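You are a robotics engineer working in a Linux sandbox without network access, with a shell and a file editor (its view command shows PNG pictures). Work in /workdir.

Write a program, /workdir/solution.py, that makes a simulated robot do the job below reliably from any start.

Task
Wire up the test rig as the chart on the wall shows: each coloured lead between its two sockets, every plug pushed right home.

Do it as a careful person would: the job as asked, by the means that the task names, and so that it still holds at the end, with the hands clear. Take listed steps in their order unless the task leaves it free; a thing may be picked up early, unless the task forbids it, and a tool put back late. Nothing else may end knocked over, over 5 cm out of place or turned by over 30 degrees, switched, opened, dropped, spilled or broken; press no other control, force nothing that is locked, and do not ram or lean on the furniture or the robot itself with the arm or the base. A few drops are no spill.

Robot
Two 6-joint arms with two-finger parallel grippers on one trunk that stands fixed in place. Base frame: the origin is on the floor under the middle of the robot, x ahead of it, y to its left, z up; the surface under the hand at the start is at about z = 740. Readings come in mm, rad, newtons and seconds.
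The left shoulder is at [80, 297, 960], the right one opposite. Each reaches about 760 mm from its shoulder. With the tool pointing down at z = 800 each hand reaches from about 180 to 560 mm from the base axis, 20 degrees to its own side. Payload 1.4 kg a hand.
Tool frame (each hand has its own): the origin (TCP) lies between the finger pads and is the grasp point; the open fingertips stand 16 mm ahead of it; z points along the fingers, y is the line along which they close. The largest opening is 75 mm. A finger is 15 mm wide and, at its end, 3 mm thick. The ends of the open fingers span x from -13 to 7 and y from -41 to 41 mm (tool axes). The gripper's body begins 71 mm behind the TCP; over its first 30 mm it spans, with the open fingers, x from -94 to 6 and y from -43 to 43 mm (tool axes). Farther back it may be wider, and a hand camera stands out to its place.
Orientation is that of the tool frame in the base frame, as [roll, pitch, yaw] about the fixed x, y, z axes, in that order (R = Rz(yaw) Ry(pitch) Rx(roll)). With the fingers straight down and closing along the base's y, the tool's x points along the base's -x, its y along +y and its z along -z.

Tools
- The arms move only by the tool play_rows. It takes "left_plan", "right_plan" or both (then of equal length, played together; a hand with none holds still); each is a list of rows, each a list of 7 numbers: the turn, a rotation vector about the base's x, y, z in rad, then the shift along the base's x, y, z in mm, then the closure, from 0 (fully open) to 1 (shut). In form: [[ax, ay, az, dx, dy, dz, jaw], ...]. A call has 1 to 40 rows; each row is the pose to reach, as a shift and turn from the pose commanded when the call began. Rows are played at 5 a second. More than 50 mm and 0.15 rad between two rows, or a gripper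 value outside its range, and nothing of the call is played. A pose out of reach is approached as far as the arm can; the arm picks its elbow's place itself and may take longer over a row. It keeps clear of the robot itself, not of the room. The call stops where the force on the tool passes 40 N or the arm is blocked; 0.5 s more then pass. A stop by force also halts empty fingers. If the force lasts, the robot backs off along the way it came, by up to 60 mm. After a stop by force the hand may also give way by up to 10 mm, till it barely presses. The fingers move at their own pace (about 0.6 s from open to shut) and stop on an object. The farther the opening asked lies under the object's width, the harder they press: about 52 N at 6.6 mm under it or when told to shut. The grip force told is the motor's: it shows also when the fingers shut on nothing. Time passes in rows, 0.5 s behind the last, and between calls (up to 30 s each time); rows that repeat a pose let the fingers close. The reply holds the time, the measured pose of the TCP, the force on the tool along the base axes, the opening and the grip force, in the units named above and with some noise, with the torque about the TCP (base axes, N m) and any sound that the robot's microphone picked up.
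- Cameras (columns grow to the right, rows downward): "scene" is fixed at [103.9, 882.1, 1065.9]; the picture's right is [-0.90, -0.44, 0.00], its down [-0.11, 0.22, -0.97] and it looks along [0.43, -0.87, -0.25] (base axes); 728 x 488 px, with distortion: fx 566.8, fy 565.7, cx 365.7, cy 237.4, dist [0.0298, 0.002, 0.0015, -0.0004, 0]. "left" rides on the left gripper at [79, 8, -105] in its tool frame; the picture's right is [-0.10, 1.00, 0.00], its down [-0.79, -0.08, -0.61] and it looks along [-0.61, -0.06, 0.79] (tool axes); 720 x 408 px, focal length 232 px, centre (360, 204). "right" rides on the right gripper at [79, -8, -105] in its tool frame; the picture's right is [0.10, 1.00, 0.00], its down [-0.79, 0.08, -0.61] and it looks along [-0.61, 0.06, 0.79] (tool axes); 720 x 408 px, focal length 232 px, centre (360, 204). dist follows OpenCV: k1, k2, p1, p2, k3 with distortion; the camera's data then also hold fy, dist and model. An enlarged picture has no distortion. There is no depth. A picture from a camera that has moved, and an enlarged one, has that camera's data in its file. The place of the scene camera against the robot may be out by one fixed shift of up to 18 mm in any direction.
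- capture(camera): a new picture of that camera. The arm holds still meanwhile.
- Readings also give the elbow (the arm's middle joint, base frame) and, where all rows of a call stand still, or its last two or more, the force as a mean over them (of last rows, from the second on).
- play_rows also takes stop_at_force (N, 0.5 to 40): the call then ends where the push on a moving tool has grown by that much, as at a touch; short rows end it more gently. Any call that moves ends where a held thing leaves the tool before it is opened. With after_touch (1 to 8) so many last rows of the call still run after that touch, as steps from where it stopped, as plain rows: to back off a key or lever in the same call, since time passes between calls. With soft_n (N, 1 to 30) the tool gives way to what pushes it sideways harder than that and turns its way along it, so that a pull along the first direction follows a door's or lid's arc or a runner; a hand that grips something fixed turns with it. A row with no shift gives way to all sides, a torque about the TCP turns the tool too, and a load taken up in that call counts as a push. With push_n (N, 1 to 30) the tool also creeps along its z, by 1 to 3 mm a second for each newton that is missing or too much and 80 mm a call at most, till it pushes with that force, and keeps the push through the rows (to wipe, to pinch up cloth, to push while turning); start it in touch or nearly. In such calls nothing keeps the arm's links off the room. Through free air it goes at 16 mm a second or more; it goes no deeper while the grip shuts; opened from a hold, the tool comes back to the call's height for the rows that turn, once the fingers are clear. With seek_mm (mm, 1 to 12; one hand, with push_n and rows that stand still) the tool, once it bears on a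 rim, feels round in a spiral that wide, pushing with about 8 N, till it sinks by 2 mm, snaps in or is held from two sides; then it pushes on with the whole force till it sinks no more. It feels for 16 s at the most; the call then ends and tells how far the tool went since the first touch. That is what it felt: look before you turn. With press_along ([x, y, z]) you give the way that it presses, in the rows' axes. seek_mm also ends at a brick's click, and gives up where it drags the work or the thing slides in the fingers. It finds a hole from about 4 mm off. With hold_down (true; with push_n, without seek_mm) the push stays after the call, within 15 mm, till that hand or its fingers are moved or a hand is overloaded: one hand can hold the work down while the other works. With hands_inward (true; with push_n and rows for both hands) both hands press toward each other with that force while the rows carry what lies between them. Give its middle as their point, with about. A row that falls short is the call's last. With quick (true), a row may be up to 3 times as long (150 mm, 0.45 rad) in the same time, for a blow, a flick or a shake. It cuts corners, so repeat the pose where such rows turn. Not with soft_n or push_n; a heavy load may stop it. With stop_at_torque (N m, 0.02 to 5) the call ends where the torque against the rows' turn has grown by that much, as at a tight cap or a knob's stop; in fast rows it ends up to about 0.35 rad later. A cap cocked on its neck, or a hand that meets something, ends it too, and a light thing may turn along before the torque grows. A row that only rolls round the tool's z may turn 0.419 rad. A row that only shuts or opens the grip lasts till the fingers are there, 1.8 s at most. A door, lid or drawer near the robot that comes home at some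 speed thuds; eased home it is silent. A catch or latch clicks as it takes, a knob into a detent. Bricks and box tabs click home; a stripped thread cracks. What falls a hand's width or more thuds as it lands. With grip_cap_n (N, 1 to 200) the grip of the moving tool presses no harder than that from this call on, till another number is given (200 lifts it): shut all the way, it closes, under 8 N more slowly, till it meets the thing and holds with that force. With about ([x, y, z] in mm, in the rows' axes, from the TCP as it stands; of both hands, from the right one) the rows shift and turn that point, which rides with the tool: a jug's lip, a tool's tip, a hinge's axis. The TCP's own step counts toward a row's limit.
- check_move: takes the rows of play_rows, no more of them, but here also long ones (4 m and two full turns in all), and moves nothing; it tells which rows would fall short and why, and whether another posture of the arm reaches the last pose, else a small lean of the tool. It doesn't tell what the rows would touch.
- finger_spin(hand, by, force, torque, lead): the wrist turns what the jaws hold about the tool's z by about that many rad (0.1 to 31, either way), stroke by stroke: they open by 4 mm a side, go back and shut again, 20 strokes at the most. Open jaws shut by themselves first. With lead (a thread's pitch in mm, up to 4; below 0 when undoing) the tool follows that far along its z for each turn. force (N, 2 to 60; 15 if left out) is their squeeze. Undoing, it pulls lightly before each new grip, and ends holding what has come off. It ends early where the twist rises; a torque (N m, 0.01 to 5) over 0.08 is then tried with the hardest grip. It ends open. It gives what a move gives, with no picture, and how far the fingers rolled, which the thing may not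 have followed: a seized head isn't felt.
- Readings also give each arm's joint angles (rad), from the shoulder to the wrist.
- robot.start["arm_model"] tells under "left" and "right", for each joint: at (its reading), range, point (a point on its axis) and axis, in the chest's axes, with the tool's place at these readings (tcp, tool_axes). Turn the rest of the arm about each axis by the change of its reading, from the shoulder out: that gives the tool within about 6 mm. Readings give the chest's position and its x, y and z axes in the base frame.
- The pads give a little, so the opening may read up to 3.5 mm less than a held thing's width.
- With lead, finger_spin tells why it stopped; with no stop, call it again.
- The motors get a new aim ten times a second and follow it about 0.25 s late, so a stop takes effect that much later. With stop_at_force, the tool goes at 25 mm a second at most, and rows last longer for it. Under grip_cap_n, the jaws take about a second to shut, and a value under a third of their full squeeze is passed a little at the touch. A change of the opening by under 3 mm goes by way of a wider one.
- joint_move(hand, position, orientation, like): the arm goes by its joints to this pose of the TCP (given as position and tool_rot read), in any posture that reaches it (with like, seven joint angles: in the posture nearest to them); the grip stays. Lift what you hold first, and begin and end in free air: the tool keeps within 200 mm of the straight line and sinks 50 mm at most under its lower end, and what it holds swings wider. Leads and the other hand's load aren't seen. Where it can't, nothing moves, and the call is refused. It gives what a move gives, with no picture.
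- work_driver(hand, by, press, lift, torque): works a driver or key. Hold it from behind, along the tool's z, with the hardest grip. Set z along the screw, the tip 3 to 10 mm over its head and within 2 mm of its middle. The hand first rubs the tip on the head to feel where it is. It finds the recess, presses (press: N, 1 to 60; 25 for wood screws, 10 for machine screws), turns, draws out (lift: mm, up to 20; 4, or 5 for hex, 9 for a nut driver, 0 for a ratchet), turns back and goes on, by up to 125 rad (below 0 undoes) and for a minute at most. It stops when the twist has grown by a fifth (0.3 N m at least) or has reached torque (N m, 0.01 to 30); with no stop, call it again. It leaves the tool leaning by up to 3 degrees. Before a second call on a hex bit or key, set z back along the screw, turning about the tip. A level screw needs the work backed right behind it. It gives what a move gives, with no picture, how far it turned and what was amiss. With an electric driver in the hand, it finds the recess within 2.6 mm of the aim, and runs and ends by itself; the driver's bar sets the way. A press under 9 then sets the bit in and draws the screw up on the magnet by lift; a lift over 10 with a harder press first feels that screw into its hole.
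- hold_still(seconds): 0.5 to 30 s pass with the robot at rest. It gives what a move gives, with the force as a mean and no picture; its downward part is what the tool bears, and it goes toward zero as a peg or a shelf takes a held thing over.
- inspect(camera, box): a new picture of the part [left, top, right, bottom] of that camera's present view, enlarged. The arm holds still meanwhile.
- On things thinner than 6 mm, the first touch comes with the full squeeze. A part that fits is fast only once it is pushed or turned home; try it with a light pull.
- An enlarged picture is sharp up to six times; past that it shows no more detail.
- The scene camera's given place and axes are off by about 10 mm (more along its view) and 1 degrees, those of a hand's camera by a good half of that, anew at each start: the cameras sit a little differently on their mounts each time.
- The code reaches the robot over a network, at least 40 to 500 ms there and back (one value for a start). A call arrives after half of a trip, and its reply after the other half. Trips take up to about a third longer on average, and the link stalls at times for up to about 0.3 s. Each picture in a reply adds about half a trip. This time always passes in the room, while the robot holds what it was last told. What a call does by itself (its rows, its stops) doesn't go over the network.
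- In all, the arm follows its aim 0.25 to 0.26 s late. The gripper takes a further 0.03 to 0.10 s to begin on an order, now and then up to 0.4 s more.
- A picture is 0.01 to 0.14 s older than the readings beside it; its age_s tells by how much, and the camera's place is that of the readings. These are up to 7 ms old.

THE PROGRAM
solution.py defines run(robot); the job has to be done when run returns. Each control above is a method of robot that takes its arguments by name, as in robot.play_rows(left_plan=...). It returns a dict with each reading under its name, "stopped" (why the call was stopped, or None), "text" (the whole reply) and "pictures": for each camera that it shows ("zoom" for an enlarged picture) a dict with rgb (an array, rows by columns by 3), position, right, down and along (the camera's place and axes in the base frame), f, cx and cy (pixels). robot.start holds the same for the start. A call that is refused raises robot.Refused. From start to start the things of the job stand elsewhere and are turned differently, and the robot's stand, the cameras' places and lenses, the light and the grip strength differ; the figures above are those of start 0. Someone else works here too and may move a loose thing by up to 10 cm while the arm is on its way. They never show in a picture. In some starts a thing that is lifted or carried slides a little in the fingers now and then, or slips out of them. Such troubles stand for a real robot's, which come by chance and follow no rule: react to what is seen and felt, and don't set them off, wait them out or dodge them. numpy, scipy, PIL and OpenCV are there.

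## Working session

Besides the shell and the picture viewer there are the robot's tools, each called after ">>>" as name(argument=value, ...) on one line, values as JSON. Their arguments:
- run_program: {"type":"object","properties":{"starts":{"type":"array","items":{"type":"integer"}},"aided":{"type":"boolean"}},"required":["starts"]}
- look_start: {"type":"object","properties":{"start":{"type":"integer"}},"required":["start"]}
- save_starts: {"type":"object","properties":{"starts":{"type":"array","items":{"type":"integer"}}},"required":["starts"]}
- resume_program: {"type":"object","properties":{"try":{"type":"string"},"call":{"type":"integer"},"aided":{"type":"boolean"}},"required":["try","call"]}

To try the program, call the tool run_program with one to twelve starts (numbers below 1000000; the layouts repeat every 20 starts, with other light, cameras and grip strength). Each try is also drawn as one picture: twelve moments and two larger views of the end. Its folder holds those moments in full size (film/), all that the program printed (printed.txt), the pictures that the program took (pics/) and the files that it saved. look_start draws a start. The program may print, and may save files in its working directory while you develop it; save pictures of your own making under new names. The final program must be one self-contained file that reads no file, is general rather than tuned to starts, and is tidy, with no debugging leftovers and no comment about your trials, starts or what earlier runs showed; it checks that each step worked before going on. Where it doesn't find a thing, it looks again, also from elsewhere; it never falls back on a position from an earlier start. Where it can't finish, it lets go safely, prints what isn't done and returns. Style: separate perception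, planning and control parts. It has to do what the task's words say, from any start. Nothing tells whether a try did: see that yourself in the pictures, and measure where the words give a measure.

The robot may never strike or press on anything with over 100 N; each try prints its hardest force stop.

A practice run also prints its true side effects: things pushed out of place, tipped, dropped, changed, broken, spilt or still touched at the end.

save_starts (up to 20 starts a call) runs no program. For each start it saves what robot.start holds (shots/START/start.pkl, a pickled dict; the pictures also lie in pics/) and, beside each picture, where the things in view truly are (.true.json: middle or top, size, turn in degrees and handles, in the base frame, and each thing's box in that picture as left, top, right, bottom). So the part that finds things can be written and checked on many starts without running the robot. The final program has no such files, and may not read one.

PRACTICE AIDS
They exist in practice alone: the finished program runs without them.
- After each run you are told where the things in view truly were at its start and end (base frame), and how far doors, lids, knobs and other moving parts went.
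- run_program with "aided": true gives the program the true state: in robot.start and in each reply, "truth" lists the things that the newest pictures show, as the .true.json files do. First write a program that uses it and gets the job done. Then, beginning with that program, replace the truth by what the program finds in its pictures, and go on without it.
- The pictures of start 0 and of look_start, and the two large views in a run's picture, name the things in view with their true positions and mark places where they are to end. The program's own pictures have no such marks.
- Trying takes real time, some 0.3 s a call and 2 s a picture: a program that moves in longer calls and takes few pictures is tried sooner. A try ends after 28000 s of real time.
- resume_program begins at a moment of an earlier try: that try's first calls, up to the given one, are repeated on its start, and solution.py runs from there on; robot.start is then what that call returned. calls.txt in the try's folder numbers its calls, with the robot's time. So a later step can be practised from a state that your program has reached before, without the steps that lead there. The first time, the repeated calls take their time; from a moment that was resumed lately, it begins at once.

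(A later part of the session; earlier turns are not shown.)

```bash
cd /workdir && cat src/c_*.py src/d_*.py
```

```text
# ----------------------------------------------------------------------------------------------
# Perception: where a hand really is
# ----------------------------------------------------------------------------------------------

FULL_OPENING = 75.0
FINGERTIP = np.array([7.0, 1.5, 16.0])           # a fingertip's rear corner; y counts from the pad
FINGER_PARTS = [                                 # convex parts of a finger; y counts from the pad
    [(7, 0, 16), (7, 3, 16), (-7, 0, 16), (-7, 3, 16), (7, 12, -22), (7, 0, -22), (-40, 0, -22), (-40, 7, -22)],
    [(7, 9, -10), (7, 0, -10), (-28, 0, -10), (7, 0, -66), (7, 30, -66), (-60, 0, -45), (-40, 32, -50),
     (-94, 0, -66), (-94, 30, -66)],
]
PALM = [(x, y, z) for x in (-94, 12) for y in (-50, 50) for z in (-66, -95)]


def finger_parts(opening):
    """The convex parts of both fingers, in the tool frame."""
    return [(np.array(part, float) + Y * opening / 2) * [1, side, 1] for side in (-1, 1) for part in FINGER_PARTS]


def cover(view, parts, margin):
    """The pixels that these convex parts cover, widened by a margin in pixels."""
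    mask = np.zeros(view.hidden.shape, np.uint8)
    for part in parts:
        cv2.fillConvexPoly(mask, cv2.convexHull(np.clip(view.project(part), -2e4, 2e4).astype(np.int32)), 1)
    size = 2 * round(margin) + 1
    return cv2.dilate(mask, np.ones((size, size))) > 0


def fingertip_marks(views):
    """The tips of the open fingers, from pictures before different backgrounds (tool frame)."""
    view = views[0]
    tips = (FINGERTIP + Y * FULL_OPENING / 2) * [[1, -1, 1], [1, 1, 1]]
    expected = view.project(tips)
    across = unit(expected[1] - expected[0])
    upward = np.array([across[1], -across[0]])
    scale = np.linalg.norm(expected[1] - expected[0]) / np.linalg.norm(tips[1] - tips[0])
    light = np.max([cv2.GaussianBlur(v.rgb.max(2), (0, 0), 0.7) for v in views], axis=0)
    dark = (light < (np.percentile(light, 6) + np.percentile(light, 70)) / 2).astype(np.uint8)
    dark = cv2.morphologyEx(dark, cv2.MORPH_OPEN, cv2.getStructuringElement(cv2.MORPH_ELLIPSE, (7, 7)))
    count, labels, stats, middles = cv2.connectedComponentsWithStats(dark)
    fingers = [i for i in range(1, count) if labels[-1].tolist().count(i) > 10 * scale]
    if len(fingers) != 2:
        return None
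    found = []
    for i in sorted(fingers, key=lambda i: middles[i, 0]):
        pixels = np.argwhere(labels == i)[:, ::-1]
        height = pixels @ upward
        top = pixels[height > height.max() - 1.2 * scale]
        if np.ptp(top @ across) > 5.5 * scale:
            return None
        found.append(across * (top @ across).mean() + upward * height.max())
    if abs(unit(found[1] - found[0]) @ upward) > 0.04:
        return None
    return Marks.spots(tips, found, 0.7)


class Chain:
    """An arm's kinematics as its readings tell them, in the base frame."""

    JOINTS = [0, 1, 3, 4, 5, 6]

    def __init__(self, start, side):
        model = start["arm_model"][side]
        self.home, self.limits, points, axes = (np.array(model[key], float)[self.JOINTS]
                                                for key in ("at", "range", "point", "axis"))
        self.points, self.axes = points + start["chest position"], unit(axes)
        self.tool = pose(Rotation.from_matrix(np.transpose(model["tool_axes"])).as_matrix(),
                         np.add(model["tcp"], start["chest position"]))

    def forward(self, joints):
        """The tool's pose and its Jacobian."""
        moved, axes, points = np.eye(4), [], []
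        for point, axis, angle in zip(self.points, self.axes, joints - self.home):
            axes.append(moved[:3, :3] @ axis)
            points.append(apply(moved, point))
            rotation = turn(axis * angle)
            moved = moved @ pose(rotation, point - rotation @ point)
        tool = moved @ self.tool
        return tool, np.c_[np.cross(axes, tool[:3, 3] - points), axes].T

    def solve(self, goal, joints):
        """The joint angles near these that reach the goal, or None."""
        joints = np.array(joints, float)
        for _ in range(40):
            tool, jacobian = self.forward(joints)
            step = np.linalg.lstsq(jacobian, difference(goal, tool), rcond=None)[0]
            size = np.abs(step).max()
            joints += step * min(1.0, 0.3 / max(size, 1e-9))
            if size < 1e-5:
                return joints
        return None

    def slack(self, joints):
        """The least distance of a joint from its limits."""
        return min((joints - self.limits[:, 0]).min(), (self.limits[:, 1] - joints).min())


class Calibration:
    """A running estimate of how an arm's readings relate to the rig (an iterated Kalman filter).

    Its state: the rig's place in the base frame (x, y, z, yaw), the camera's error on its mount,
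    the joints' zero errors, and their play, which changes whenever they move.
    """

    RIG, MOUNT, ZERO, PLAY = slice(0, 4), slice(4, 10), slice(10, 16), slice(16, 22)
    PLAY_SPREAD = np.radians([0.2, 0.1, 0.1, 0.15, 0.2, 0.2])
    SPREAD = np.r_[100, 200, 4, 0.1, 12, 12, 12, 0.012, 0.012, 0.012, 0.01, 0.015, 0.025, 0.04, 0.04, 0.04, PLAY_SPREAD]

    def __init__(self, chain, mount):
        self.chain, self.given_mount = chain, mount
        self.state = np.r_[540.0, 150.0, BENCH_Z, np.zeros(19)]
        self.covariance = np.diag(self.SPREAD ** 2)
        self.joints = chain.home

    def rig(self, state=None):
        x, y, z, yaw = (self.state if state is None else state)[self.RIG]
        return pose(turn(Z * yaw), (x, y, z))

    def mount(self, state=None):
        return nudged(self.given_mount, (self.state if state is None else state)[self.MOUNT])

    def tool(self, joints, state=None):
        state = self.state if state is None else state
        return inverse(self.rig(state)) @ self.chain.forward(joints + state[self.ZERO] + state[self.PLAY])[0]

    def camera(self, joints, state=None):
        return self.tool(joints, state) @ self.mount(state)

    def joints_for(self, tool, near):
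        """The readings at which the tool really has this pose, or None."""
        error = self.state[self.ZERO] + self.state[self.PLAY]
        joints = self.chain.solve(self.rig() @ tool, near + error)
        return None if joints is None else joints - error

    def moved_to(self, joints):
        kept = np.ones(len(self.state))
        kept[self.PLAY] = np.exp(-np.abs(joints - self.joints).max() / 0.5)
        self.state = self.state * kept
        self.covariance = self.covariance * np.outer(kept, kept) + np.diag((1 - kept ** 2) * self.SPREAD ** 2)
        self.joints = joints

    def fitted(self, misses):
        """State and covariance once the measurement misses(state) has been taken in."""
        root = np.linalg.cholesky(self.covariance)
        step = np.zeros(len(self.state))
        for _ in range(6):
            now = misses(self.state + root @ step)
            slopes = np.array([misses(self.state + root @ (step + 1e-4 * way)) - now
                               for way in np.eye(len(step))]).T * 1e4
            for scale in (30.0, 10.0, 4.0, 2.0, 2.0, 2.0):
                change = np.zeros(len(step)) if scale == 30.0 else change
                weights = 1 / (1 + ((now + slopes @ change) / scale) ** 2) if scale < 30 else np.ones(len(now))
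                normal = (slopes.T * weights) @ slopes + np.eye(len(step))
                change = np.linalg.solve(normal, -(slopes.T * weights) @ now - step)
            step += change
            if np.abs(slopes @ change).max() < 0.3:
                break
        return self.state + root @ step, root @ np.linalg.inv(normal) @ root.T

    def take_fingertips(self, view, marks):
        self.state, self.covariance = self.fitted(lambda state: marks.misses(view, self.mount(state)))

    def take_rig(self, view, marks, keep=True):
        """Take in what a picture shows of the rig, and put its camera right."""
        state, covariance = self.fitted(lambda state: marks.misses(view, self.camera(self.joints, state)))
        view.camera = self.camera(self.joints, state)
        if keep:
            self.state, self.covariance = state, covariance


# ----------------------------------------------------------------------------------------------
# Perception: leads and plugs
# ----------------------------------------------------------------------------------------------

# A plug's frame lies in the middle of its body; x points along its pin.
BODY = np.array([14.0, 6.0, 6.0])                # half sizes
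ROUNDING, PIN_LENGTH = 1.2, 13.0

# Each material against the bench, lit and shaded: log of red to green, of blue to green, of brightness.
MATERIALS = {
    "green": [(-0.95, -0.30, -0.35), (-0.70, -0.20, -0.80)],
    "red": [(0.88, 0.20, -0.35), (0.68, 0.30, -0.85)],
    "white": [(-0.09, 0.13, 0.55), (-0.06, 0.12, -0.25)],
    "black": [(-0.12, 0.25, -0.60), (-0.15, 0.32, -1.30)],
    "orange": [(0.38, -0.42, 0.00), (0.42, -0.10, -0.60)],
    "yellow": [(0.00, -0.95, 0.05), (0.06, -0.45, -0.55)],
    "blue": [(-0.55, 0.72, -0.15), (-0.40, 0.60, -0.75)],
    "bench": [(0.00, -0.02, 0.25), (0.00, 0.07, -0.65)],
}
COLOURS = list(MATERIALS)[:-1]
BENCH = Sheet(np.array([-8.0, 420.0, BODY[2]]), -X, -Y, (340, 1040))


@dataclass(eq=False)
class Plug:
    colour: str
    frame: np.ndarray
    score: float = 1.0

    @property
    def place(self):
        return self.frame[:3, 3]

    @property
    def yaw(self):
        return np.arctan2(self.frame[1, 0], self.frame[0, 0])

    def distance(self, place):
        """How far a place lies from the plug, seen from above."""
        return np.linalg.norm((self.place - place)[:2])


def level_frame(position, yaw):
    return pose(turn(Z * yaw), position)


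def in_socket(socket, gap=0.0, roll=0.0):
    """The frame of a plug on a socket's axis, that far from home."""
    return pose(turn(X * roll), SOCKETS[socket] - X * (BODY[0] + gap))


def centred(held):
    """A plug's frame in the tool's, once the pads have squared it and brought it to their middle."""
    along = unit(held[:3, 0] * [1, 0, 1])
    across = Y * np.sign(held[1, 1])
    return pose(np.c_[along, across, np.cross(along, across)], held[:3, 3] * [1, 0, 1])


def tint(rgb, reference):
    ratio = np.log(rgb + 8) - np.log(reference + 8)
    return np.stack([ratio[..., 0] - ratio[..., 1], ratio[..., 2] - ratio[..., 1], ratio.mean(-1)], -1)


def bench_colour(view):
    patch = view.flatten(Sheet(np.array([-10.0, 320.0, 0.0]), -4 * X, -4 * Y, (60, 240))).reshape(-1, 3)
    patch = patch[np.isfinite(patch).all(1)]
    if len(patch) < 20:
        raise Trouble("the picture does not show the bench")
    return np.median(patch, axis=0)


def likeness(view, bench=None):
    """For each lead's colour, a picture of how much each pixel looks like it (0 to 1)."""
    weights = np.float32([1, 1, 0.35])
    seen = tint(cv2.GaussianBlur(view.rgb, (0, 0), 0.7), bench_colour(view) if bench is None else bench) * weights
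    distances = []
    for lit, shaded in np.float32(list(MATERIALS.values())) * weights:
        offset, span = seen - lit, shaded - lit
        distances.append(((offset - np.clip(offset @ span / (span @ span), 0, 1)[..., None] * span) ** 2).sum(-1))
    nearness = 1 / (np.float32(distances) + 4e-4)
    return dict(zip(COLOURS, nearness / nearness.sum(0)))


def plug_template():
    """Points in a lying plug's frame, their way out of the plug, and how its colour counts there."""
    groups = [(np.linspace(-12, 12, 7), (-4.5, -1.5, 1.5, 4.5), (0, 0), 0.8),
              ((-17, -19.5, -22), (-1.5, 1.5), (0, 0), 0.12),
              ((-25, -28, -31), (0,), (0, 0), 0.08),
              ((17, 20, 23), (-4, 0, 4), (1, 0), -0.3)]
    for side in (-1, 1):
        groups += [(np.linspace(-12, 12, 5), (9 * side,), (0, side), -0.1),
                   ((-20, -24, -28), (7.5 * side,), (-1, 0.3 * side), -0.07)]
    rows = [(x, y, 0, *out, 0, weight / len(xs) / len(ys)) for xs, ys, out, weight in groups for x in xs for y in ys]
    return np.split(np.array(rows, float), [3, 6], axis=1)


def plug_parts(frame):
    """The body and the sleeve of a plug, as convex parts."""
    corners = np.array(list(itertools.product((-1, 1), repeat=3)))
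    return [apply(frame, corners * BODY), apply(frame, corners * (8, 4, 4) - X * (BODY[0] + 6))]


def shows_bench(view, points):
    """Which of these points on the bench the picture shows from steeply enough."""
    steep = np.linalg.norm(points - view.eye, axis=-1) < 2.7 * view.eye[2]
    return steep & np.isfinite(view.sample(view.project(points))[..., 0])


def on_bench(flat, points, unknown):
    """Look up points in a picture that lies on the bench."""
    cells = BENCH.cell(points)[..., ::-1].astype(np.float32)
    values = cv2.remap(flat, cells, None, cv2.INTER_LINEAR, borderValue=np.nan)
    return np.where(np.isnan(values), unknown, values)


def cable_cue(flat, frame):
    """How much more clearly a cable runs on behind a plug than before it (-1 to 1)."""
    fan = np.array([[(x, y * x / 4, 0) for y in np.linspace(-1, 1, 15)] for x in (32, 36, 40, 44)])
    behind, before = (on_bench(flat, apply(frame, fan * way), 0.0).max(1).mean() for way in (-1, 1))
    return behind - before


def lying_plugs(view, colour, like):
    """The plugs of this colour that lie on the bench, the clearest first."""
    template, outward, weights = plug_template()
    yaws = np.radians(np.arange(-180, 180, 7.5))
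    points = BENCH.point(*np.indices(BENCH.shape))
    pixels, shown = view.project(points), shows_bench(view, points)
    plugs = []
    while len(plugs) < 3:
        flat = np.where(shown, view.sample(pixels, like), np.float32(np.nan))
        solid = cv2.blur(np.nan_to_num(flat), (8, 8))[::2, ::2]
        places = points[::2, ::2][solid > max(0.55, np.sort(solid, None)[-3000])]
        if not len(places):
            break
        smear = (places - view.eye) * [1, 1, 0] * BODY[2] / view.eye[2]
        scores = np.empty((len(places), len(yaws)))
        for k, yaw in enumerate(yaws):
            rotation = turn(Z * yaw).T
            aside = np.sign(smear @ (outward @ rotation).T)[..., None] * smear[:, None]
            scores[:, k] = on_bench(flat, places[:, None] + template @ rotation + aside, 0.4) @ weights[:, 0]
        i, k = np.unravel_index(scores.argmax(), scores.shape)
        if scores[i, k] < 0.5:
            break
        near = np.linalg.norm(places - places[i], axis=1) < 15
        reverse = scores * np.outer(near, np.cos(yaws - yaws[k]) < -0.8)
        both = [Plug(colour, level_frame(places[i], yaws[k]), scores[i, k])
                for i, k in ((i, k), np.unravel_index(reverse.argmax(), scores.shape))]
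        plugs.append(max(both, key=lambda plug: plug.score + 0.2 * cable_cue(flat, plug.frame)))
        like = np.where(cover(view, plug_parts(plugs[-1].frame), view.lens[0, 0] / 200), np.float32(0), like)
    return plugs


def outline(view, frame, spacing=1.5):
    """Points on the outline of a plug's body (plug frame), each with its outward normal."""
    eye, inner = apply(inverse(frame), view.eye), BODY - ROUNDING
    points, normals = [], []
    for along in range(3):
        for signs in itertools.product((-1, 1), repeat=2):
            corner = np.insert(signs, along, 0)
            if np.sum((eye * corner > inner)[corner != 0]) != 1:
                continue
            steps = np.linspace(-1, 1, round(2 * inner[along] / spacing)) * (inner[along] - 0.5)
            edge = corner * inner + steps[:, None] * np.eye(3)[along]
            normal = unit(np.cross(edge - eye, np.eye(3)[along]))
            normal *= np.sign(normal @ corner)[:, None]
            points.append(edge + ROUNDING * normal)
            normals.append(normal)
    points, normals = np.concatenate(points), np.concatenate(normals)
    rays = unit(points - eye)
    sleeve = np.outer(np.linspace(-BODY[0] - 30, -BODY[0], 16), X) - eye
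    distance = np.linalg.norm(np.cross(rays[:, None], sleeve), axis=2)
    free = (distance > np.linspace(1.5, 5.5, 16)).all(1) | (points[:, 0] > -BODY[0] + 6)
    return points[free], normals[free]


def fit_plug(views, frame, freedoms, reaches=(5.0, 2.5, 1.5), step=0.25):
    """Fit a plug's frame to its outline in (view, likeness) pairs.

    freedoms: how far it may be off, as shifts and turns along its own axes.
    Returns the frame and the share of the outline that was found.
    """
    freedoms, expected, change, share = np.array(freedoms, float), frame, np.zeros(6), 0.0

    def moved(change):
        return expected @ nudged(np.eye(4), change * freedoms)

    for reach in reaches:
        offsets = np.arange(-reach - 1, reach + 1 + step, step)
        found, total = [], 0
        for view, like in views:
            points, normals = outline(view, frame)
            lines = apply(frame, points[:, None] + offsets[:, None] * normals[:, None])
            drops = -ndimage.gaussian_filter1d(view.sample(view.project(lines), like), 0.6 / step, axis=1, order=1)
            total += np.isfinite(drops).all(1).sum()
            for point, normal, drop in zip(points, normals, drops):
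                place, height = peak(np.nan_to_num(drop) * (1 - 0.4 * (offsets / offsets[-1]) ** 2))
                if height > 0.1 * step and np.isfinite(drop).all():
                    found.append((point, frame[:3, :3] @ normal,
                                  apply(frame, point + normal * (offsets[0] + place[0] * step))))
        if len(found) < 6:
            return frame, 0.0
        points, normals, seen = map(np.array, zip(*found))

        def gaps(change):
            return ((apply(moved(change), points) - seen) * normals).sum(1)

        change = least_squares(lambda c: np.r_[robust(gaps(c) / (0.2 * reach)), c], change, method="lm").x
        frame, share = moved(change), np.sum(np.abs(gaps(change)) < 0.8) / total
    return frame, share
```

```bash
cd /workdir && cat src/e_*.py src/f_*.py src/g_*.py
```

```text
def plug_contrast(view, like, frame):
    """How much more the picture has of a plug's colour inside the body's outline than outside."""
    points, normals = outline(view, frame, 3.0)
    inner, outer = (view.sample(view.project(apply(frame, points + way * normals)), like) for way in (-2, 2))
    return np.nan_to_num(inner - outer, nan=0.3).mean()


def slid_to_fit(view, like, frame, axis):
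    """A plug's frame, shifted along one of its own axes to where the picture shows it best."""
    shift = max(np.arange(-12, 12.1, 0.5), key=lambda shift: (
        plug_contrast(view, like, frame @ pose(position=axis * shift)) - 0.004 * abs(shift)))
    return frame @ pose(position=axis * shift)


def pin_first(views, frame):
    """A plug's frame, turned round if the (view, likeness) pairs show its sleeve at the front."""
    ends = apply(frame, np.multiply.outer([[-1], [1]] * np.linspace(22, 32, 6), X))
    rear, front = sum(np.nan_to_num(view.sample(view.project(ends), like), nan=0.5).mean(1) for view, like in views)
    return frame @ pose(turn(Z * np.pi * (front > rear + 0.3)))


def plug_in_space(views, flat):
    """A plug's frame from two (view, likeness) pairs, since its cable may hold it off the bench.

    flat: where the first view shows it if it lies flat. Also returns the share of its outline found.
    """
    flat, _ = fit_plug(views[:1], flat, (5, 5, 1e-3, 1e-3, 1e-3, 0.2))
    flat = slid_to_fit(*views[0], flat, X)
    flat, _ = fit_plug(views[:1], flat, (5, 5, 1e-3, 1e-3, 1e-3, 0.2), reaches=(2.5, 1.5))
    ray = flat[:3, 3] - views[0][0].eye
    ray /= ray[2]
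    guesses = [(shifted(flat, ray * lift) @ pose(turn(Y * dip)), 0.002 * abs(lift) + max(0.1 * dip, -0.4 * dip))
               for lift in np.arange(-3, 48, 1.5) for dip in np.radians(np.arange(-40, 41, 8))
               if lift > BODY[0] * abs(np.sin(dip)) - 3.5]
    frame, _ = max(guesses, key=lambda guess: sum(plug_contrast(*pair, guess[0]) for pair in views) - guess[1])
    frame, share = fit_plug(views, frame, (3, 3, 2, 0.1, 0.05, 0.15), reaches=(3.0, 2.0, 1.5))
    along, place = pin_first(views, frame)[:3, 0], frame[:3, 3]
    if place[2] < BODY[2] + 2 and abs(along[2]) < 0.15:
        along = unit(along * [1, 1, 0])
    afloat = place[2] - BODY[2] - BODY[0] * abs(along[2])
    across = unit(np.cross(Z, along))
    return pose(np.c_[along, across, np.cross(along, across)], place - ray * afloat * (afloat < 2)), share


class Bench:
    """What lies on the bench, as far as the pictures have shown it."""

    def __init__(self):
        self.litter = np.full(BENCH.shape, np.nan, np.float32)
        self.lying = {colour: [] for colour in COLOURS}
        self.doubts = {colour: [] for colour in COLOURS}       # places where a plug was seen in error

    def note(self, view, wanted):
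        """Take in a picture. wanted: for each colour, how many of its plugs lie about."""
        likes, points = likeness(view), BENCH.point(*np.indices(BENCH.shape))
        seen = view.sample(view.project(points), sum(likes.values()))
        self.litter = np.where(shows_bench(view, points), seen > 0.6, self.litter).astype(np.float32)

        def whole(plug):
            return shows_bench(view, apply(plug.frame, np.outer((-24, 0, 18), X))).all()

        for colour, count in wanted.items():
            found, known = lying_plugs(view, colour, likes[colour]), self.lying[colour]
            ranked = sorted([plug for plug in found if whole(plug)] + [plug for plug in known if not whole(plug)],
                            key=lambda plug: -self.belief(plug) - 0.1 * (plug in found))
            kept = []
            for plug in ranked + [plug for plug in found if not whole(plug)]:
                if self.belief(plug) > 0.4 and all(plug.distance(other.place) > 20 for other in kept):
                    kept.append(plug)
            self.lying[colour] = kept[:count]

    def belief(self, plug):
        return plug.score - 0.22 * sum(plug.distance(place) < 25 for place in self.doubts[plug.colour])

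    def forget(self, plug):
        self.lying[plug.colour] = [other for other in self.lying[plug.colour] if plug.distance(other.place) > 15]

    def doubt(self, plug):
        self.forget(plug)
        self.doubts[plug.colour].append(plug.place)

    def clutter(self, frames, xs=range(-30, 29, 3), ys=range(-18, 19, 3)):
        """For each plug's frame, how much lies on this part of the bench around it."""
        area = np.array([(x, y, 0, 1) for x in xs for y in ys], float)
        return on_bench(self.litter, (frames @ area.T).transpose(0, 2, 1)[..., :3], 0.15).mean(1)


# ----------------------------------------------------------------------------------------------
# Perception: a plug in the hand or in its socket
# ----------------------------------------------------------------------------------------------

def colour_steps(view, inner, outer, own):
    """How clearly the plug's own colour ends between each inner point and its outer one (0 to 1)."""
    inside, outside = (tint(view.sample(view.project(points)), own) for points in (inner, outer))
    step = np.linalg.norm(inside - outside, axis=-1)
    foreign = [np.linalg.norm(side * np.float32([1, 1, 0.25]), axis=-1) for side in (inside, outside)]
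    return np.nan_to_num(np.tanh(step / 0.2) * (0.6 + 0.4 * np.tanh((foreign[1] - foreign[0]) / 0.1)), nan=0.2)


def rear_ridge(view, frame, shifts):
    """How clearly a plug's lit top ends at its shaded back, for each shift of the plug (0 to 1)."""
    top, back = (np.array([(x, y, z) for y in np.linspace(-4, 4, 9)]) + shifts[:, None]
                 for x, z in ((0.5 - BODY[0], BODY[2] - 0.3), (-BODY[0], BODY[2] - 1.7)))
    step = tint(*(view.sample(view.project(apply(frame, line))) for line in (top, back)))[..., 2]
    return np.nan_to_num(np.tanh(np.maximum(step, 0) / 0.15), nan=0.2).mean(1)


def own_colour(view, frame, profile):
    """A plug's colour, from lines across it at these (x, z) of its frame."""
    points = [[(x, y, z) for x, z in profile for y in np.linspace(-4, 4, 9)]]
    return np.nanmedian(view.sample(view.project(apply(frame, points)))[0], axis=0)


def held_plug(view, frame):
    """Find how high and how steeply a plug sits between the fingers, from its front and rear edges."""
    lifts = np.arange(-10, 10.1, 0.2)
    own = own_colour(view, frame, ((-14, 4), (-14, -2), (-8, 6)))

    def edge(x, z, ys):
        points = np.array([[(x, y, z + lift) for y in ys] for lift in lifts])
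        return colour_steps(view, *(apply(frame, points + Z * way * np.sign(z)) for way in (-0.5, 0.5)), own)

    front = np.sort(edge(BODY[0] - 1, BODY[2], np.linspace(-4, 4, 12)), axis=1)[:, :9].mean(1)
    corners = [edge(1 - BODY[0], -BODY[2], side * np.linspace(3, 4.6, 4)).mean(1) for side in (-1, 1)]
    rear = (0.4 * np.max(corners, axis=0) + 0.25 * np.min(corners, axis=0)
            + 0.35 * rear_ridge(view, frame, np.outer(lifts, Z)))
    front, rear = (ndimage.gaussian_filter1d(profile, 1.5) for profile in (front, rear))
    unlikely = 0.04 * (np.abs(lifts[:, None]) + np.abs(lifts) + np.abs(lifts[:, None] - lifts))
    i, k = np.unravel_index((front[:, None] + rear - unlikely).argmax(), unlikely.shape)
    pitch = np.arctan2(lifts[i] - lifts[k], 2 * BODY[0] - 2)
    return frame @ pose(turn(-Y * pitch), Z * (lifts[i] + lifts[k]) / 2)


def colour_share(view, like, frame):
    """How much of a plug's top has its colour."""
    top = [[(x, y, BODY[2]) for x in np.linspace(-10, 10, 9) for y in np.linspace(-3, 3, 5)]]
    return np.nan_to_num(view.sample(view.project(apply(frame, top)), like), nan=0.5).mean()


def seated_plug(view, socket):
    """How far a socket's plug is from home, its roll, and how clearly its outline shows (0 to 1)."""
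    gaps, rolls = np.arange(-1.0, 13.0, 0.25), np.radians(np.arange(-45, 45, 5))
    own = own_colour(view, in_socket(socket), ((-12, 5), (-8, 5), (-4, 5), (0, 5)))
    shifts, scores = -np.outer(gaps, X), []
    for roll in rolls:
        frame = in_socket(socket, 0.0, roll)
        points, normals = outline(view, frame, 0.7)
        inner, outer = (apply(frame, points + way * normals + shifts[:, None]) for way in (-0.6, 0.6))
        steps, front = colour_steps(view, inner, outer, own), normals[:, 0] > 0.3
        scores.append((steps[:, front].mean(1) + steps[:, ~front].mean(1) + rear_ridge(view, frame, shifts)) / 3)
    scores = ndimage.gaussian_filter1d(scores, 1.5, axis=1)
    k, i = np.unravel_index(scores.argmax(), scores.shape)
    return gaps[i], rolls[k], scores[k, i]


# ----------------------------------------------------------------------------------------------
# Perception: the chart
# ----------------------------------------------------------------------------------------------

WALL = front_sheet(320.0, -460.0, 500.0, 200.0, 1.0, x=140.0)
INK_HUES = {"red": 355.0, "orange": 24.0, "yellow": 50.0, "green": 140.0, "blue": 218.0}


def chart_dots(chart):
    """Row and column of the dots that stand for the sockets, in the rig's order, or None."""
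    radius = np.hypot(*(np.indices((15, 15)) - 7))
    ring, disc = (radius > 5) & (radius < 7), radius < 3.5
    light = np.log(chart.mean(2) + 20)
    contrast = cv2.filter2D(np.nan_to_num(light, nan=np.nanmean(light)), -1, ring / ring.sum() - disc / disc.sum())
    near = cv2.dilate(np.minimum(contrast, 0.15), np.ones((5, 7)))
    box_numbers = [number for number, box in enumerate(BOXES.values()) for _ in box[3]]
    places = np.arange(len(SOCKETS)) + box_numbers
    best, dots = 0.0, None
    for pitch, slope in itertools.product(np.arange(21.0, 27.0, 0.15), np.arange(-0.04, 0.041, 0.005)):
        offsets = np.rint(np.outer(places * pitch, [slope, 1])).astype(int)
        offsets -= offsets.min(0)
        rows, columns = near.shape - offsets.max(0)
        score = sum(near[r:r + rows, c:c + columns] for r, c in offsets)
        score += 0.1 * sum(contrast[r:r + rows, c:c + columns] for r, c in offsets)
        if score.max() > best:
            best, dots = score.max(), offsets + np.unravel_index(score.argmax(), score.shape)
    if dots is None or dots.min() < 12 or (near[tuple(dots.T)] > 0.08).sum() < len(dots) - 2:
        return None
    return np.array([dot - 3 + np.unravel_index(contrast[dot[0] - 3:dot[0] + 4, dot[1] - 3:dot[1] + 4].argmax(), (7, 7))
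                     for dot in dots])


def ink(profile):
    """The colour of the wire in the middle of a profile across it, or None if there is none."""
    paper = np.median(np.r_[profile[:4], profile[-4:]], axis=0)
    wire = profile[len(profile) // 2 - 3:len(profile) // 2 + 4].mean(0) / paper
    if np.ptp(wire) > 0.1:
        hue = cv2.cvtColor(np.float32([[wire]]), cv2.COLOR_RGB2HSV)[0, 0, 0]
        return min(INK_HUES, key=lambda name: abs(wrap(np.radians(hue - INK_HUES[name]))))
    return "black" if wire.mean() < 0.72 else "white" if wire.mean() < 0.955 else None


def read_chart(view):
    """For each lead's colour, the numbers of its two sockets; None if the chart can't be read."""
    chart = view.flatten(WALL)
    dots = chart_dots(chart) if np.isfinite(chart).any() else None
    if dots is None:
        return None
    wiring = {}
    for socket, (row, column) in enumerate(dots):
        patch = chart[row + 17:row + 22, column - 11:column + 12]
        if patch.shape[:2] != (5, 23) or np.isnan(patch).any():
            return None
        wiring.setdefault(ink(patch.mean(0)), []).append(socket)
    wiring.pop(None, None)
    return wiring if all(len(wiring.get(colour, ())) == 2 for colour in COLOURS) else None


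# ----------------------------------------------------------------------------------------------
# Planning: poses and holds
# ----------------------------------------------------------------------------------------------

FINGERS_DOWN = np.diag([-1.0, 1.0, -1.0])
TILTS = np.radians([40.0, 32.0, 24.0])           # the fingers lean forward, so the palm clears the boxes
IDLE_OPENING, PICK_OPENING, RELEASE_OPENING = 3.0, 24.0, 20.0
PLUG_WIDTHS = 9.0, 12.8                          # what the opening may read with a plug in the grip
TRAVEL_HEIGHT = 115.0
PIN_TIP = X * (BODY[0] + PIN_LENGTH)
CAMERA_HOUSING = [(x, y, z) for x in (60, 105) for y in (-30, 30) for z in (-90, -130)]


def hand_pose(position, yaw, tilt):
    """A tool pose whose fingers point down, tilted forward and then turned about the vertical."""
    return pose(turn(Z * yaw) @ turn(-Y * tilt) @ FINGERS_DOWN, position)


def at_height(matrix, height):
    return shifted(matrix, Z * (height - matrix[2, 3]))


def grasp(tilt, reverse=False):
    """The tool's pose in a plug's frame, with the fingertips level with the plug's underside."""
    back = 7.0 + FINGERTIP[2] * np.sin(tilt)
    height = FINGERTIP[2] * np.cos(tilt) + FINGERTIP[0] * abs(np.sin(tilt)) + 0.8 - BODY[2]
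    return level_frame((0, 0, 0), np.pi * reverse) @ hand_pose((-back, 0, height), 0, tilt)


def holds_for(frame, tilts=TILTS, reverse=False):
    """The holds to try on a plug. Along the bench, the lowest camera would land on other plugs."""
    return [grasp(tilt, reverse) for tilt in (tilts if abs(frame[1, 0]) < 0.64 else np.roll(tilts, -1))]


def hand_points(opening):
    corners = [np.array(part, float) for part in finger_parts(opening) + [PALM, CAMERA_HOUSING]]
    return np.concatenate([((2 * part + part[:, None]) / 3).reshape(-1, 3) for part in corners])


def clear_of_rig(tool, plugged=(), opening=PICK_OPENING):
    """Whether the hand keeps clear of the bench, the boxes with their knobs and these sockets' plugs."""
    x, y, z = apply(tool, hand_points(opening)).T
    hits = z < -3
    for middle, width, top, _ in BOXES.values():
        hits |= (np.abs(y - middle) < width / 2 + 5) & (((x > -5) & (z < top + 5)) | ((x > 10) & (z < 110)))
    for socket in plugged:
        hits |= (x > -30) & (np.abs(y - SOCKETS[socket, 1]) < 7) & (np.abs(z - SOCKET_HEIGHT) < 7)
    return not hits.any()


def within_reach(arm, goal):
    """The goal, moved toward the arm's own side and away from its shoulder as far as need be."""
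    for shift in sorted(itertools.product(range(0, 121, 30), range(0, 400, 20)), key=np.linalg.norm):
        moved = shifted(goal, [shift[0], shift[1] * arm.outward, 0])
        if arm.reaches(moved) and clear_of_rig(moved):
            return moved
    raise Trouble(f"the {arm.side} arm does not get near {goal[:3, 3].round()}")


def side_view(arm, plug):
    """A tool pose from which the camera sees a plug's flank, and the rig behind it."""
    x, y, _ = plug.place

    def worth(goal):
        sight = unit((plug.place - (goal @ arm.calibration.mount())[:3, 3]) * [1, 1, 0])
        return abs(sight @ plug.frame[:3, 1]) - 0.002 * abs(goal[1, 3] - y)

    return max((within_reach(arm, hand_pose((min(x - 10, -60), y + aside, 90), 0, np.radians(25)))
                for aside in (-90, -50, 0, 50, 90)), key=worth)


def can_pick(arm, frame, hold, plugged):
    tool = frame @ hold
    return clear_of_rig(tool, plugged) and arm.reaches(tool, at_height(tool, TRAVEL_HEIGHT))


def seat_for(arm, socket, hold, plugged):
    """The frame in which an arm can push a plug home, or None. Rolling the plug lengthens its reach."""
    for spare, roll in itertools.product((25.0, 0.0), np.radians([0, 10, 20, 30])):
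        seat = in_socket(socket, 0.0, -arm.outward * roll)
        tool = seat @ hold
        beyond = shifted(tool, -spare * arm.outward * Y)
        if (clear_of_rig(tool, set(plugged) - {socket}, RELEASE_OPENING)
                and arm.reaches(shifted(beyond, 10 * X), at_height(shifted(beyond, -30 * X), TRAVEL_HEIGHT))):
            return seat
    return None


def strain(arm, place):
    """How far an arm has to reach across, to prefer the nearer arm."""
    return max(0.0, 100.0 - arm.outward * apply(arm.calibration.rig(), place)[1])


# ----------------------------------------------------------------------------------------------
# Planning: errands
# ----------------------------------------------------------------------------------------------

LOOP_MARGIN = 25.0                               # a plug has to lie this far beside a finished lead


@dataclass
class Errand:
    """An arm takes a plug with a hold and brings it to a socket, or else to a spot on the bench."""
    arm: object
    hold: np.ndarray
    socket: int = None
    spot: np.ndarray = None


def clearance(y, loops):
    """How far this y lies beside the loops that hang between these pairs of sockets."""
    gaps = [np.maximum(SOCKETS[pair, 1].min() - y, y - SOCKETS[pair, 1].max()) for pair in loops]
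    return np.min(gaps + [np.full(np.shape(y), np.inf)], axis=0)


def first_end(plugs, sockets):
    """Which plug to bring to which socket: it should draw its cable out, not cross it or pull it taut."""
    middle = np.mean([plug.place[1] for plug in plugs])

    def cost(pair):
        way = SOCKETS[pair[1], 1] - pair[0].place[1]
        away = way * (np.sign(pair[0].place[1] - middle) or np.sign(way))
        return max(80 - away, away - 180, 0) + 0.1 * abs(way)

    return min(itertools.product(plugs, sockets), key=cost)


def direct_errand(arms, frame, socket, plugged):
    """How one arm can bring a plug to the socket, or None."""
    for hold in holds_for(frame):
        able = [arm for arm in arms
                if can_pick(arm, frame, hold, plugged) and seat_for(arm, socket, hold, plugged) is not None]
        if able:
            arm = min(able, key=lambda arm: strain(arm, frame[:3, 3]) + strain(arm, SOCKETS[socket]))
            return Errand(arm, hold, socket)
    return None


def laying_errand(arms, plug, y, loops, bench, plugged, serves=lambda spot: True):
    """How an arm can lay a plug down on a free spot near this y that serves the purpose, or None."""
    spots = np.array([level_frame((x, y + aside, BODY[2]), yaw) for x in np.arange(-80, -201, -20)
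                      for aside in np.arange(-300, 301, 10) for yaw in np.radians([0, -25, 25, -50, 50, -90, 90])])
    xs, ys, yaws = spots[:, 0, 3], spots[:, 1, 3], np.arctan2(spots[:, 1, 0], spots[:, 0, 0])
    trailing = np.clip((ys - plug.place[1]) / 400, -0.5, 0.5)
    costs = (500 * bench.clutter(spots) + 40 * np.abs(yaws - trailing) + np.abs(ys - y) + 0.3 * np.abs(xs + 100)
             + 10 * np.clip(LOOP_MARGIN + 6 - clearance(ys, loops), 0, 30))
    takes = [(arm, hold) for reverse in (False, True)
             for hold in holds_for(plug.frame, np.radians([40, 25, 10]), reverse)
             for arm in sorted(arms, key=lambda arm: strain(arm, plug.place) + strain(arm, Y * y))
             if can_pick(arm, plug.frame, hold, plugged)]
    second_best = None
    for arm, hold in takes[:3]:
        overreach = np.array([max(0.0, strain(arm, spot[:3, 3]) - 220) for spot in spots])
        for spot in spots[np.argsort(costs + 3 * overreach)[:250]]:
            if can_pick(arm, spot, hold, plugged):
                if serves(spot):
                    return Errand(arm, hold, spot=spot)
                second_best = second_best or Errand(arm, hold, spot=spot)
    return second_best


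def cable_hold(arms, plug, bench, plugged):
    """For a plug that can't be grasped: an arm, its tool pose on the cable and a pull to a freer place."""
    flat = level_frame((*plug.place[:2], BODY[2]), plug.yaw)
    left, right = (bench.clutter(flat[None], range(-30, 15, 3), side * np.arange(10, 28, 2)) for side in (1, -1))
    pull = 45 * unit(flat[:3, 1] * (1 if left < right else -1) - X * (0.7 if plug.place[0] > -120 else 0))
    spots = np.array([flat @ pose(position=-X * back) for back in (20, 30, 40, 50)])
    crowding = bench.clutter(spots, range(-10, 2, 2), (-16, -13, -10, -7, 7, 10, 13, 16)) + [0, 0.03, 0.06, 0.1]
    for spot, reverse, tilt, arm in itertools.product(spots[np.argsort(crowding)], (False, True), TILTS[1:],
                                                      sorted(arms, key=lambda arm: strain(arm, plug.place))):
        if all(can_pick(arm, end, grasp(tilt, reverse), plugged) for end in (spot, shifted(spot, pull))):
            return arm, spot @ grasp(tilt, reverse), pull
    raise Trouble(f"no arm can take the {plug.colour} plug")


def socket_errand(arms, plug, socket, loops, bench, plugged):
    """The next errand on a plug's way to its socket, or None."""
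    def direct(frame):
        return direct_errand(arms, frame, socket, plugged)

    return direct(plug.frame) or laying_errand(arms, plug, SOCKETS[socket, 1], loops, bench, plugged, direct)


# ----------------------------------------------------------------------------------------------
# Planning: the order of the leads
# ----------------------------------------------------------------------------------------------

class Schedule:
    """An order of work in which no finished lead comes to hang over plugs that are still to be taken.

    Leads that would be in the way are laid aside first. Only the places along the bench count here.
    """

    BERTHS = np.arange(-520.0, 296.0, 5.0)       # where the middle of a lead may be laid
    PLUGS = np.array([-21.0, 21.0])              # its plugs then lie to either side
    PICK_REACH, PUSH_REACH = 115.0, 170.0        # how far an arm works beyond the robot's middle

    def __init__(self, wiring, lying, robot_y):
        """lying: the plugs' ys for each lead that is left to do."""
        self.wiring, self.lying, self.robot_y = wiring, lying, robot_y
        self.finished = [colour for colour in wiring if colour not in lying]
        self.shade = {colour: clearance(self.BERTHS, [pair]) < LOOP_MARGIN + self.PLUGS[1] + 3
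                      for colour, pair in wiring.items()}
        self.cost = np.inf
        for order in itertools.permutations(lying):
            self.consider(order)

    def drag(self, start, end):
        """The cost of carrying a plug so far that it drags the other one after it."""
        return np.abs(end - start) / 1000 + (np.maximum(np.abs(end - start) - 180, 0) / 80) ** 2

    def one_arm(self, start, end, reach):
        start, end = start - self.robot_y, end - self.robot_y
        return ((start > -self.PICK_REACH) & (end > -reach)) | ((start < self.PICK_REACH) & (end < reach))

    def wiring_cost(self, colour, y, shaded):
        """A hand-over by way of the bench costs more where finished leads hang over it."""
        ends = SOCKETS[self.wiring[colour], 1]
        room = (~shaded & (np.abs(self.BERTHS - self.robot_y) < self.PICK_REACH)).any()
        return (np.minimum(*(self.drag(y, end) for end in ends))
                + sum(~self.one_arm(y, end, self.PUSH_REACH) for end in ends) * (1.2 if room else 5.0))

    def consider(self, order):
        """Play an order through, and keep it if it is the best so far."""
        shades = np.cumsum([np.zeros(len(self.BERTHS))] + [self.shade[c] for c in self.finished + list(order)], 0)
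        shaded = dict(zip(order, shades[len(self.finished):] > 0))
        ys, cost, moves = dict(self.lying), 0.0, {}
        for i, colour in enumerate(order):
            for other in order[i + 1:]:
                if clearance(ys[other], [self.wiring[colour]]).min() >= LOOP_MARGIN:
                    continue
                start = np.mean(ys[other])
                neighbours = np.concatenate([ys[c] for c in order[i:] if c != other])
                barred = (shaded[other] | ~self.one_arm(start, self.BERTHS, self.PICK_REACH)
                          | (np.abs(self.BERTHS - neighbours[:, None]) < self.PLUGS[1] + 30).any(0))
                covered = sum((start - y) * (self.BERTHS - y) < 0
                              for y in (np.mean(ys[c]) for c in order[i:order.index(other)]))
                costs = np.where(barred, np.inf, 2 + self.drag(start, self.BERTHS) + 0.7 * covered)
                best = np.argmin(costs + self.wiring_cost(other, self.BERTHS, shaded[other]))
                cost += min(costs[best], 12.0)
                if costs[best] < 12:
                    ys[other] = self.BERTHS[best] + self.PLUGS
                    moves.setdefault(colour, {})[other] = self.BERTHS[best]
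            cost += self.wiring_cost(colour, np.mean(ys[colour]), shaded[colour])
            if cost >= self.cost:
                return
        self.cost, self.order, self.moves = cost, order, moves

    def first_moves(self):
        """The leads to lay aside before the first is wired, and their ys. The foremost on its way goes first."""
        def behind(move):
            start = np.mean(self.lying[move[0]])
            return start * np.sign(start - move[1])

        return sorted(self.moves.get(self.order[0], {}).items(), key=behind)
```

```bash
cd /workdir && cat src/h_*.py src/k_*.py
```

```text
# ----------------------------------------------------------------------------------------------
# Control: one arm
# ----------------------------------------------------------------------------------------------

def given_camera(picture):
    axes = np.transpose([picture["right"], picture["down"], picture["along"]])
    return pose(Rotation.from_matrix(axes).as_matrix(), picture["position"])


def eased_line(stops, pace):
    """Poses along straight lines through the stops, at most `pace` apart and closer near the ends."""
    steps = [difference(b, a) for a, b in zip(stops, stops[1:])]
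    lengths = np.cumsum([0] + [max(np.linalg.norm(s[:3]), 330 * np.linalg.norm(s[3:]), 1e-3) for s in steps])
    left, poses = 0.0, []
    while left < lengths[-1]:
        place = lengths[-1] - left
        i = min(np.searchsorted(lengths, place), len(steps)) - 1
        poses.append(nudged(stops[i], steps[i] * (place - lengths[i]) / (lengths[i + 1] - lengths[i])))
        left += min(pace, 3.0 + 0.8 * left, 10.0 + 0.4 * place)
    return poses[::-1]


class Friction:
    """How far each joint's command has to lead for the joint to move: bias + band * direction."""

    def __init__(self):
        self.state = np.c_[np.zeros(6), np.radians([0.4, 1.2, 1.2, 0.9, 0.7, 0.9])]
        self.covariance = np.tile(np.diag(np.radians([0.5, 0.3]) ** 2), (6, 1, 1))

    def lead(self, direction):
        return self.state[:, 0] + self.state[:, 1] * direction

    def forget(self, bias, band):
        self.covariance[:, 0, 0] += bias ** 2
        self.covariance[:, 1, 1] += band ** 2

    def learn(self, direction, lead):
        for j in np.flatnonzero(np.abs(direction) == 1):
            seen = np.array([1.0, direction[j]])
            gain = self.covariance[j] @ seen / (seen @ self.covariance[j] @ seen + np.radians(0.07) ** 2)
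            self.state[j] += gain * (lead[j] - self.state[j] @ seen)
            self.covariance[j] -= np.outer(gain, seen @ self.covariance[j])
        self.state[:, 1] = np.clip(self.state[:, 1], 0.002, 0.06)


class Arm:
    """Moves a hand to poses in the rig frame, and takes its pictures."""

    STIFFNESS = np.array([80.0, 80.0, 80.0, 10.0, 10.0, 10.0]) * 1000      # N mm per rad

    def __init__(self, robot, side):
        self.robot, self.side = robot, side
        self.outward = 1 if side == "left" else -1
        self.chain = Chain(robot.start, side)
        self.friction = Friction()
        self.command, self.command_known = self.read(robot.start), True
        self.jaw, self.heard_snap = 0.0, False
        self.whole_picture = robot.start["pictures"][side]
        self.calibration = Calibration(self.chain, inverse(self.command) @ given_camera(self.whole_picture))

    def ask(self, control, **arguments):
        try:
            return control(**arguments)
        except self.robot.Refused as refusal:
            raise Trouble(f"the robot refuses: {refusal}") from refusal

    def read(self, reply):
        """Take in a reply's readings; returns the tool's pose as read."""
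        def reading(name):
            return np.array(reply[f"{self.side}_{name}"], float)

        tool = pose(Rotation.from_euler("xyz", reading("tool_rot")).as_matrix(), reading("position"))
        coarse = reading("joint angles")[Chain.JOINTS]
        fine = self.chain.solve(tool, coarse)
        self.joints = coarse if fine is None or np.abs(fine - coarse).max() > 0.1 else fine
        self.opening, self.squeeze = float(reading("grip_width")), float(reading("gripper_force"))
        return tool

    @property
    def tool(self):
        return self.calibration.tool(self.joints)

    def from_base(self, tool):
        return inverse(self.calibration.rig()) @ tool

    def reaches(self, *goals):
        """Whether the hand can work at all these poses."""
        joints = self.chain.home
        for goal in goals:
            joints = self.calibration.joints_for(goal, joints)
            if joints is None or self.chain.slack(joints) < 0.08 or joints[2] < 0.8:
                return False
        return True

    def snap(self, box=None):
        """A picture from the hand's camera, placed as well as the calibration can tell."""
        if box is None:
            picture = self.ask(self.robot.capture, camera=self.side)["pictures"][self.side]
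        else:
            picture = self.ask(self.robot.inspect, camera=self.side, box=[round(v) for v in box])["pictures"]["zoom"]
        self.calibration.moved_to(self.joints)
        view = View(picture, self.calibration.mount())
        view.hidden = cover(view, finger_parts(self.opening) + [PALM], picture["f"] / 100)
        view.camera = self.calibration.camera(self.joints)
        return view

    def zoom(self, points, width):
        """An enlarged picture, so many pixels wide or more, of where these points should be."""
        view = View(self.whole_picture, self.calibration.camera(self.joints))
        size, pixels = np.array(view.rgb.shape[1::-1]), view.project(np.reshape(points, (-1, 3)))
        half = size / 2 * min(1.0, max(width / size[0], *np.ptp(pixels, axis=0) / size))
        middle = np.clip((pixels.min(0) + pixels.max(0)) / 2, half, size - half)
        return self.snap([*middle - half, *middle + half])

    def joint_path(self, poses):
        path = [self.joints]
        for goal in poses:
            joints = self.calibration.joints_for(goal, path[-1])
            if joints is not None and self.chain.slack(joints) > 0:
                path.append(joints)
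            elif goal is poses[-1]:
                raise Trouble(f"the {self.side} arm does not reach {goal[:3, 3].round()}")
        return path[1:]

    def lead(self, path):
        """The aims that make the joints follow a path despite friction, and their last directions."""
        direction, before, aims = np.zeros(6), self.joints, []
        for joints in path:
            turning = np.abs(joints - before) > 2e-4
            direction = np.where(turning, np.sign(joints - before), direction)
            before = np.where(turning, joints, before)
            aims.append(joints + self.friction.lead(direction))
        return aims, direction

    def play(self, aims, opening=None):
        """Send the joints' aims as rows. Returns whether all of them were played."""
        self.jaw = self.jaw if opening is None else 1 - opening / FULL_OPENING
        poses = [self.command]
        for aim in aims:
            last = poses[-1]
            step = difference(self.chain.forward(aim)[0], last)
            parts = int(max(np.linalg.norm(step[:3]) / 49, np.linalg.norm(step[3:]) / 0.147)) + 1
            poses += [nudged(last, step * (k + 1) / parts) for k in range(parts)]
        for first in range(1, len(poses), 40):
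            batch = poses[first:first + 40]
            rows = [[*np.roll(difference(goal, self.command), 3).tolist(), float(self.jaw)] for goal in batch]
            reply = self.ask(self.robot.play_rows, **{f"{self.side}_plan": rows})
            self.command, tool = batch[-1], self.read(reply)
            self.heard_snap |= "snap" in reply["text"]
            if reply["stopped"] or "out of reach" in reply["text"]:
                self.command, self.command_known = tool, False
                return False
        return True

    def follow(self, path, opening=None, touching=False):
        """Take the joints along a path, and learn their friction from where they come to rest."""
        aims, direction = self.lead(path)
        travel = np.abs(path[-1] - self.joints).max()
        if not self.play(aims + aims[-1:], opening):
            raise Trouble(f"the {self.side} arm was stopped on its way")
        self.friction.forget(0.0005 + 0.008 * min(travel, 0.5), 0.0005)
        if touching:
            return
        if self.command_known:
            self.friction.learn(direction, aims[-1] - self.joints)
        else:
            self.command = self.chain.forward(self.joints + self.friction.lead(direction))[0]
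            self.command_known = True
            self.friction.forget(0.004, 0.0)

    def move(self, *goals, pace=40.0, **options):
        """Go through the goals along straight lines, `pace` mm a row, and end gently."""
        self.follow(self.joint_path(eased_line([self.tool, *goals], pace)), **options)

    def approach(self, goal, way):
        """Come to a goal with a run-up along `way`.

        Each joint then bears on the same side of its friction and its play as when the hand goes on.
        """
        end, beyond = (self.joint_path([place])[0] for place in (goal, shifted(goal, 8 * way)))
        run_up = np.sign(beyond - end) * np.maximum(np.abs(beyond - end), 0.012)
        self.friction.forget(0.0015, 0.0005)
        self.follow([end - share * run_up for share in (0.7, 1, 1, 1, 0.8, 0.6, 0.4, 0.25, 0.1, 0)])

    def settle(self, goal, way, point, tolerance):
        """Approach a goal, and again until a point that rides with the tool is on the right line."""
        friction, misses = copy.deepcopy(self.friction), []
        for _ in range(4):
            self.approach(goal, way)
            misses.append(np.linalg.norm(np.cross(apply(self.tool, point) - apply(goal, point), way)))
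            if misses[-1] < tolerance:
                return
        if min(misses) > 3.5:
            self.friction = friction
            raise Trouble(f"something holds the {self.side} hand back")

    def push(self, poses, forces, point):
        """Follow the poses, one a row, while a point that rides with the tool pushes along x.

        Each joint's aim leads by what its share of the force bends it, so the wrist keeps its angle.
        """
        path = self.joint_path(poses)
        aims, _ = self.lead(path)
        for aim, joints, force in zip(aims, path, forces):
            tool, jacobian = self.chain.forward(joints)
            along = force * self.calibration.rig()[:3, 0]
            aim += jacobian.T @ np.r_[along, np.cross(tool[:3, :3] @ point, along)] / self.STIFFNESS
        return self.play(aims)

    def grip(self, opening):
        """Open or shut the fingers, with the joints at ease."""
        self.play([self.joints + self.friction.lead(0)] * 3, opening)


# ----------------------------------------------------------------------------------------------
# Control: getting to know the place
# ----------------------------------------------------------------------------------------------

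def calibrate_camera(arm):
    """Find how the hand's camera sits on its mount, from the fingertips before unlike backgrounds."""
    views = []
    for x, y, z, tilt in ((300, 280, 950, 0), (400, 240, 930, 55), (330, 200, 930, -5), (380, 330, 980, 70),
                          (300, 380, 900, 10)):
        arm.move(arm.from_base(hand_pose((x, y * arm.outward, z), 0, np.radians(tilt))), opening=FULL_OPENING)
        view = arm.snap((240, 130, 480, 266))
        view.camera, view.hidden[:] = arm.calibration.given_mount, False
        views.append(view)
        marks = fingertip_marks(views) if len(views) > 1 else None
        if marks:
            arm.calibration.take_fingertips(view, marks)
            return
    raise Trouble(f"the {arm.side} camera does not show its fingertips")


def locate(arm, view, panel, keep=True):
    """Put a picture's camera right by the print on the rig. Returns whether that worked."""
    expected = view.camera
    for reach in (15.0, 3.0):
        marks = panel.marks(view, reach)
        if len(marks.points) < 8:
            view.camera = expected
            return False
        arm.calibration.take_rig(view, marks, keep and reach < 5)
    return True


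def locate_by_shape(arm, view, panel):
    """Fit a picture's camera to the rings and edges; if they fit, remember the print."""
    arm.calibration.take_rig(view, ring_marks(view), keep=False)
    rings = ring_marks(view)
    marks = rings + edge_marks(view)
    arm.calibration.take_rig(view, marks, keep=False)
    shown = np.isfinite(view.sample(view.project(SOCKETS[:, None] + np.outer((-14, 0, 14), Y)))).all((1, 2)).sum()
    if (np.abs(rings.misses(view)) < 3).sum() / 2 < max(5, 0.75 * shown):
        return False
    arm.calibration.take_rig(view, marks)
    panel.learn(view)
    return True


def find_rig(arm, panel, middle):
    """Find the rig, looking first from before this y of the base frame."""
    calibration = arm.calibration
    for x, aside, z, tilt in ((370, 0, 890, 32), (350, -80, 870, 36), (330, 70, 900, 30), (400, -40, 850, 38)):
        arm.move(arm.from_base(hand_pose((x, middle + aside * arm.outward, z), 0, np.radians(tilt))))
        view, state = arm.snap(), calibration.state.copy()
        view.camera = calibration.rig() @ view.camera
        marks = find_socket_row(view)
        if marks:
            calibration.state[1] = np.median(view.hit(marks.pixels, 0, state[0])[:, 1] - marks.points[:, 1])
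            calibration.take_rig(view, marks, keep=False)
            if locate_by_shape(arm, view, panel):
                return
        calibration.state = state
    raise Trouble(f"the {arm.side} camera does not find the rig")


def survey(arm, panel, middle):
    """Calibrate an arm on the rig, and learn the print on its half from close by."""
    calibrate_camera(arm)
    find_rig(arm, panel, middle)
    for y, z in ((170, 110), (0, 80)) if arm.outward > 0 else ((-340, 110), (-200, 80)):
        arm.move(within_reach(arm, hand_pose((-90, y, z), 0, np.radians(36))))
        view = arm.snap()
        locate(arm, view, panel, keep=False)
        locate_by_shape(arm, view, panel)
```

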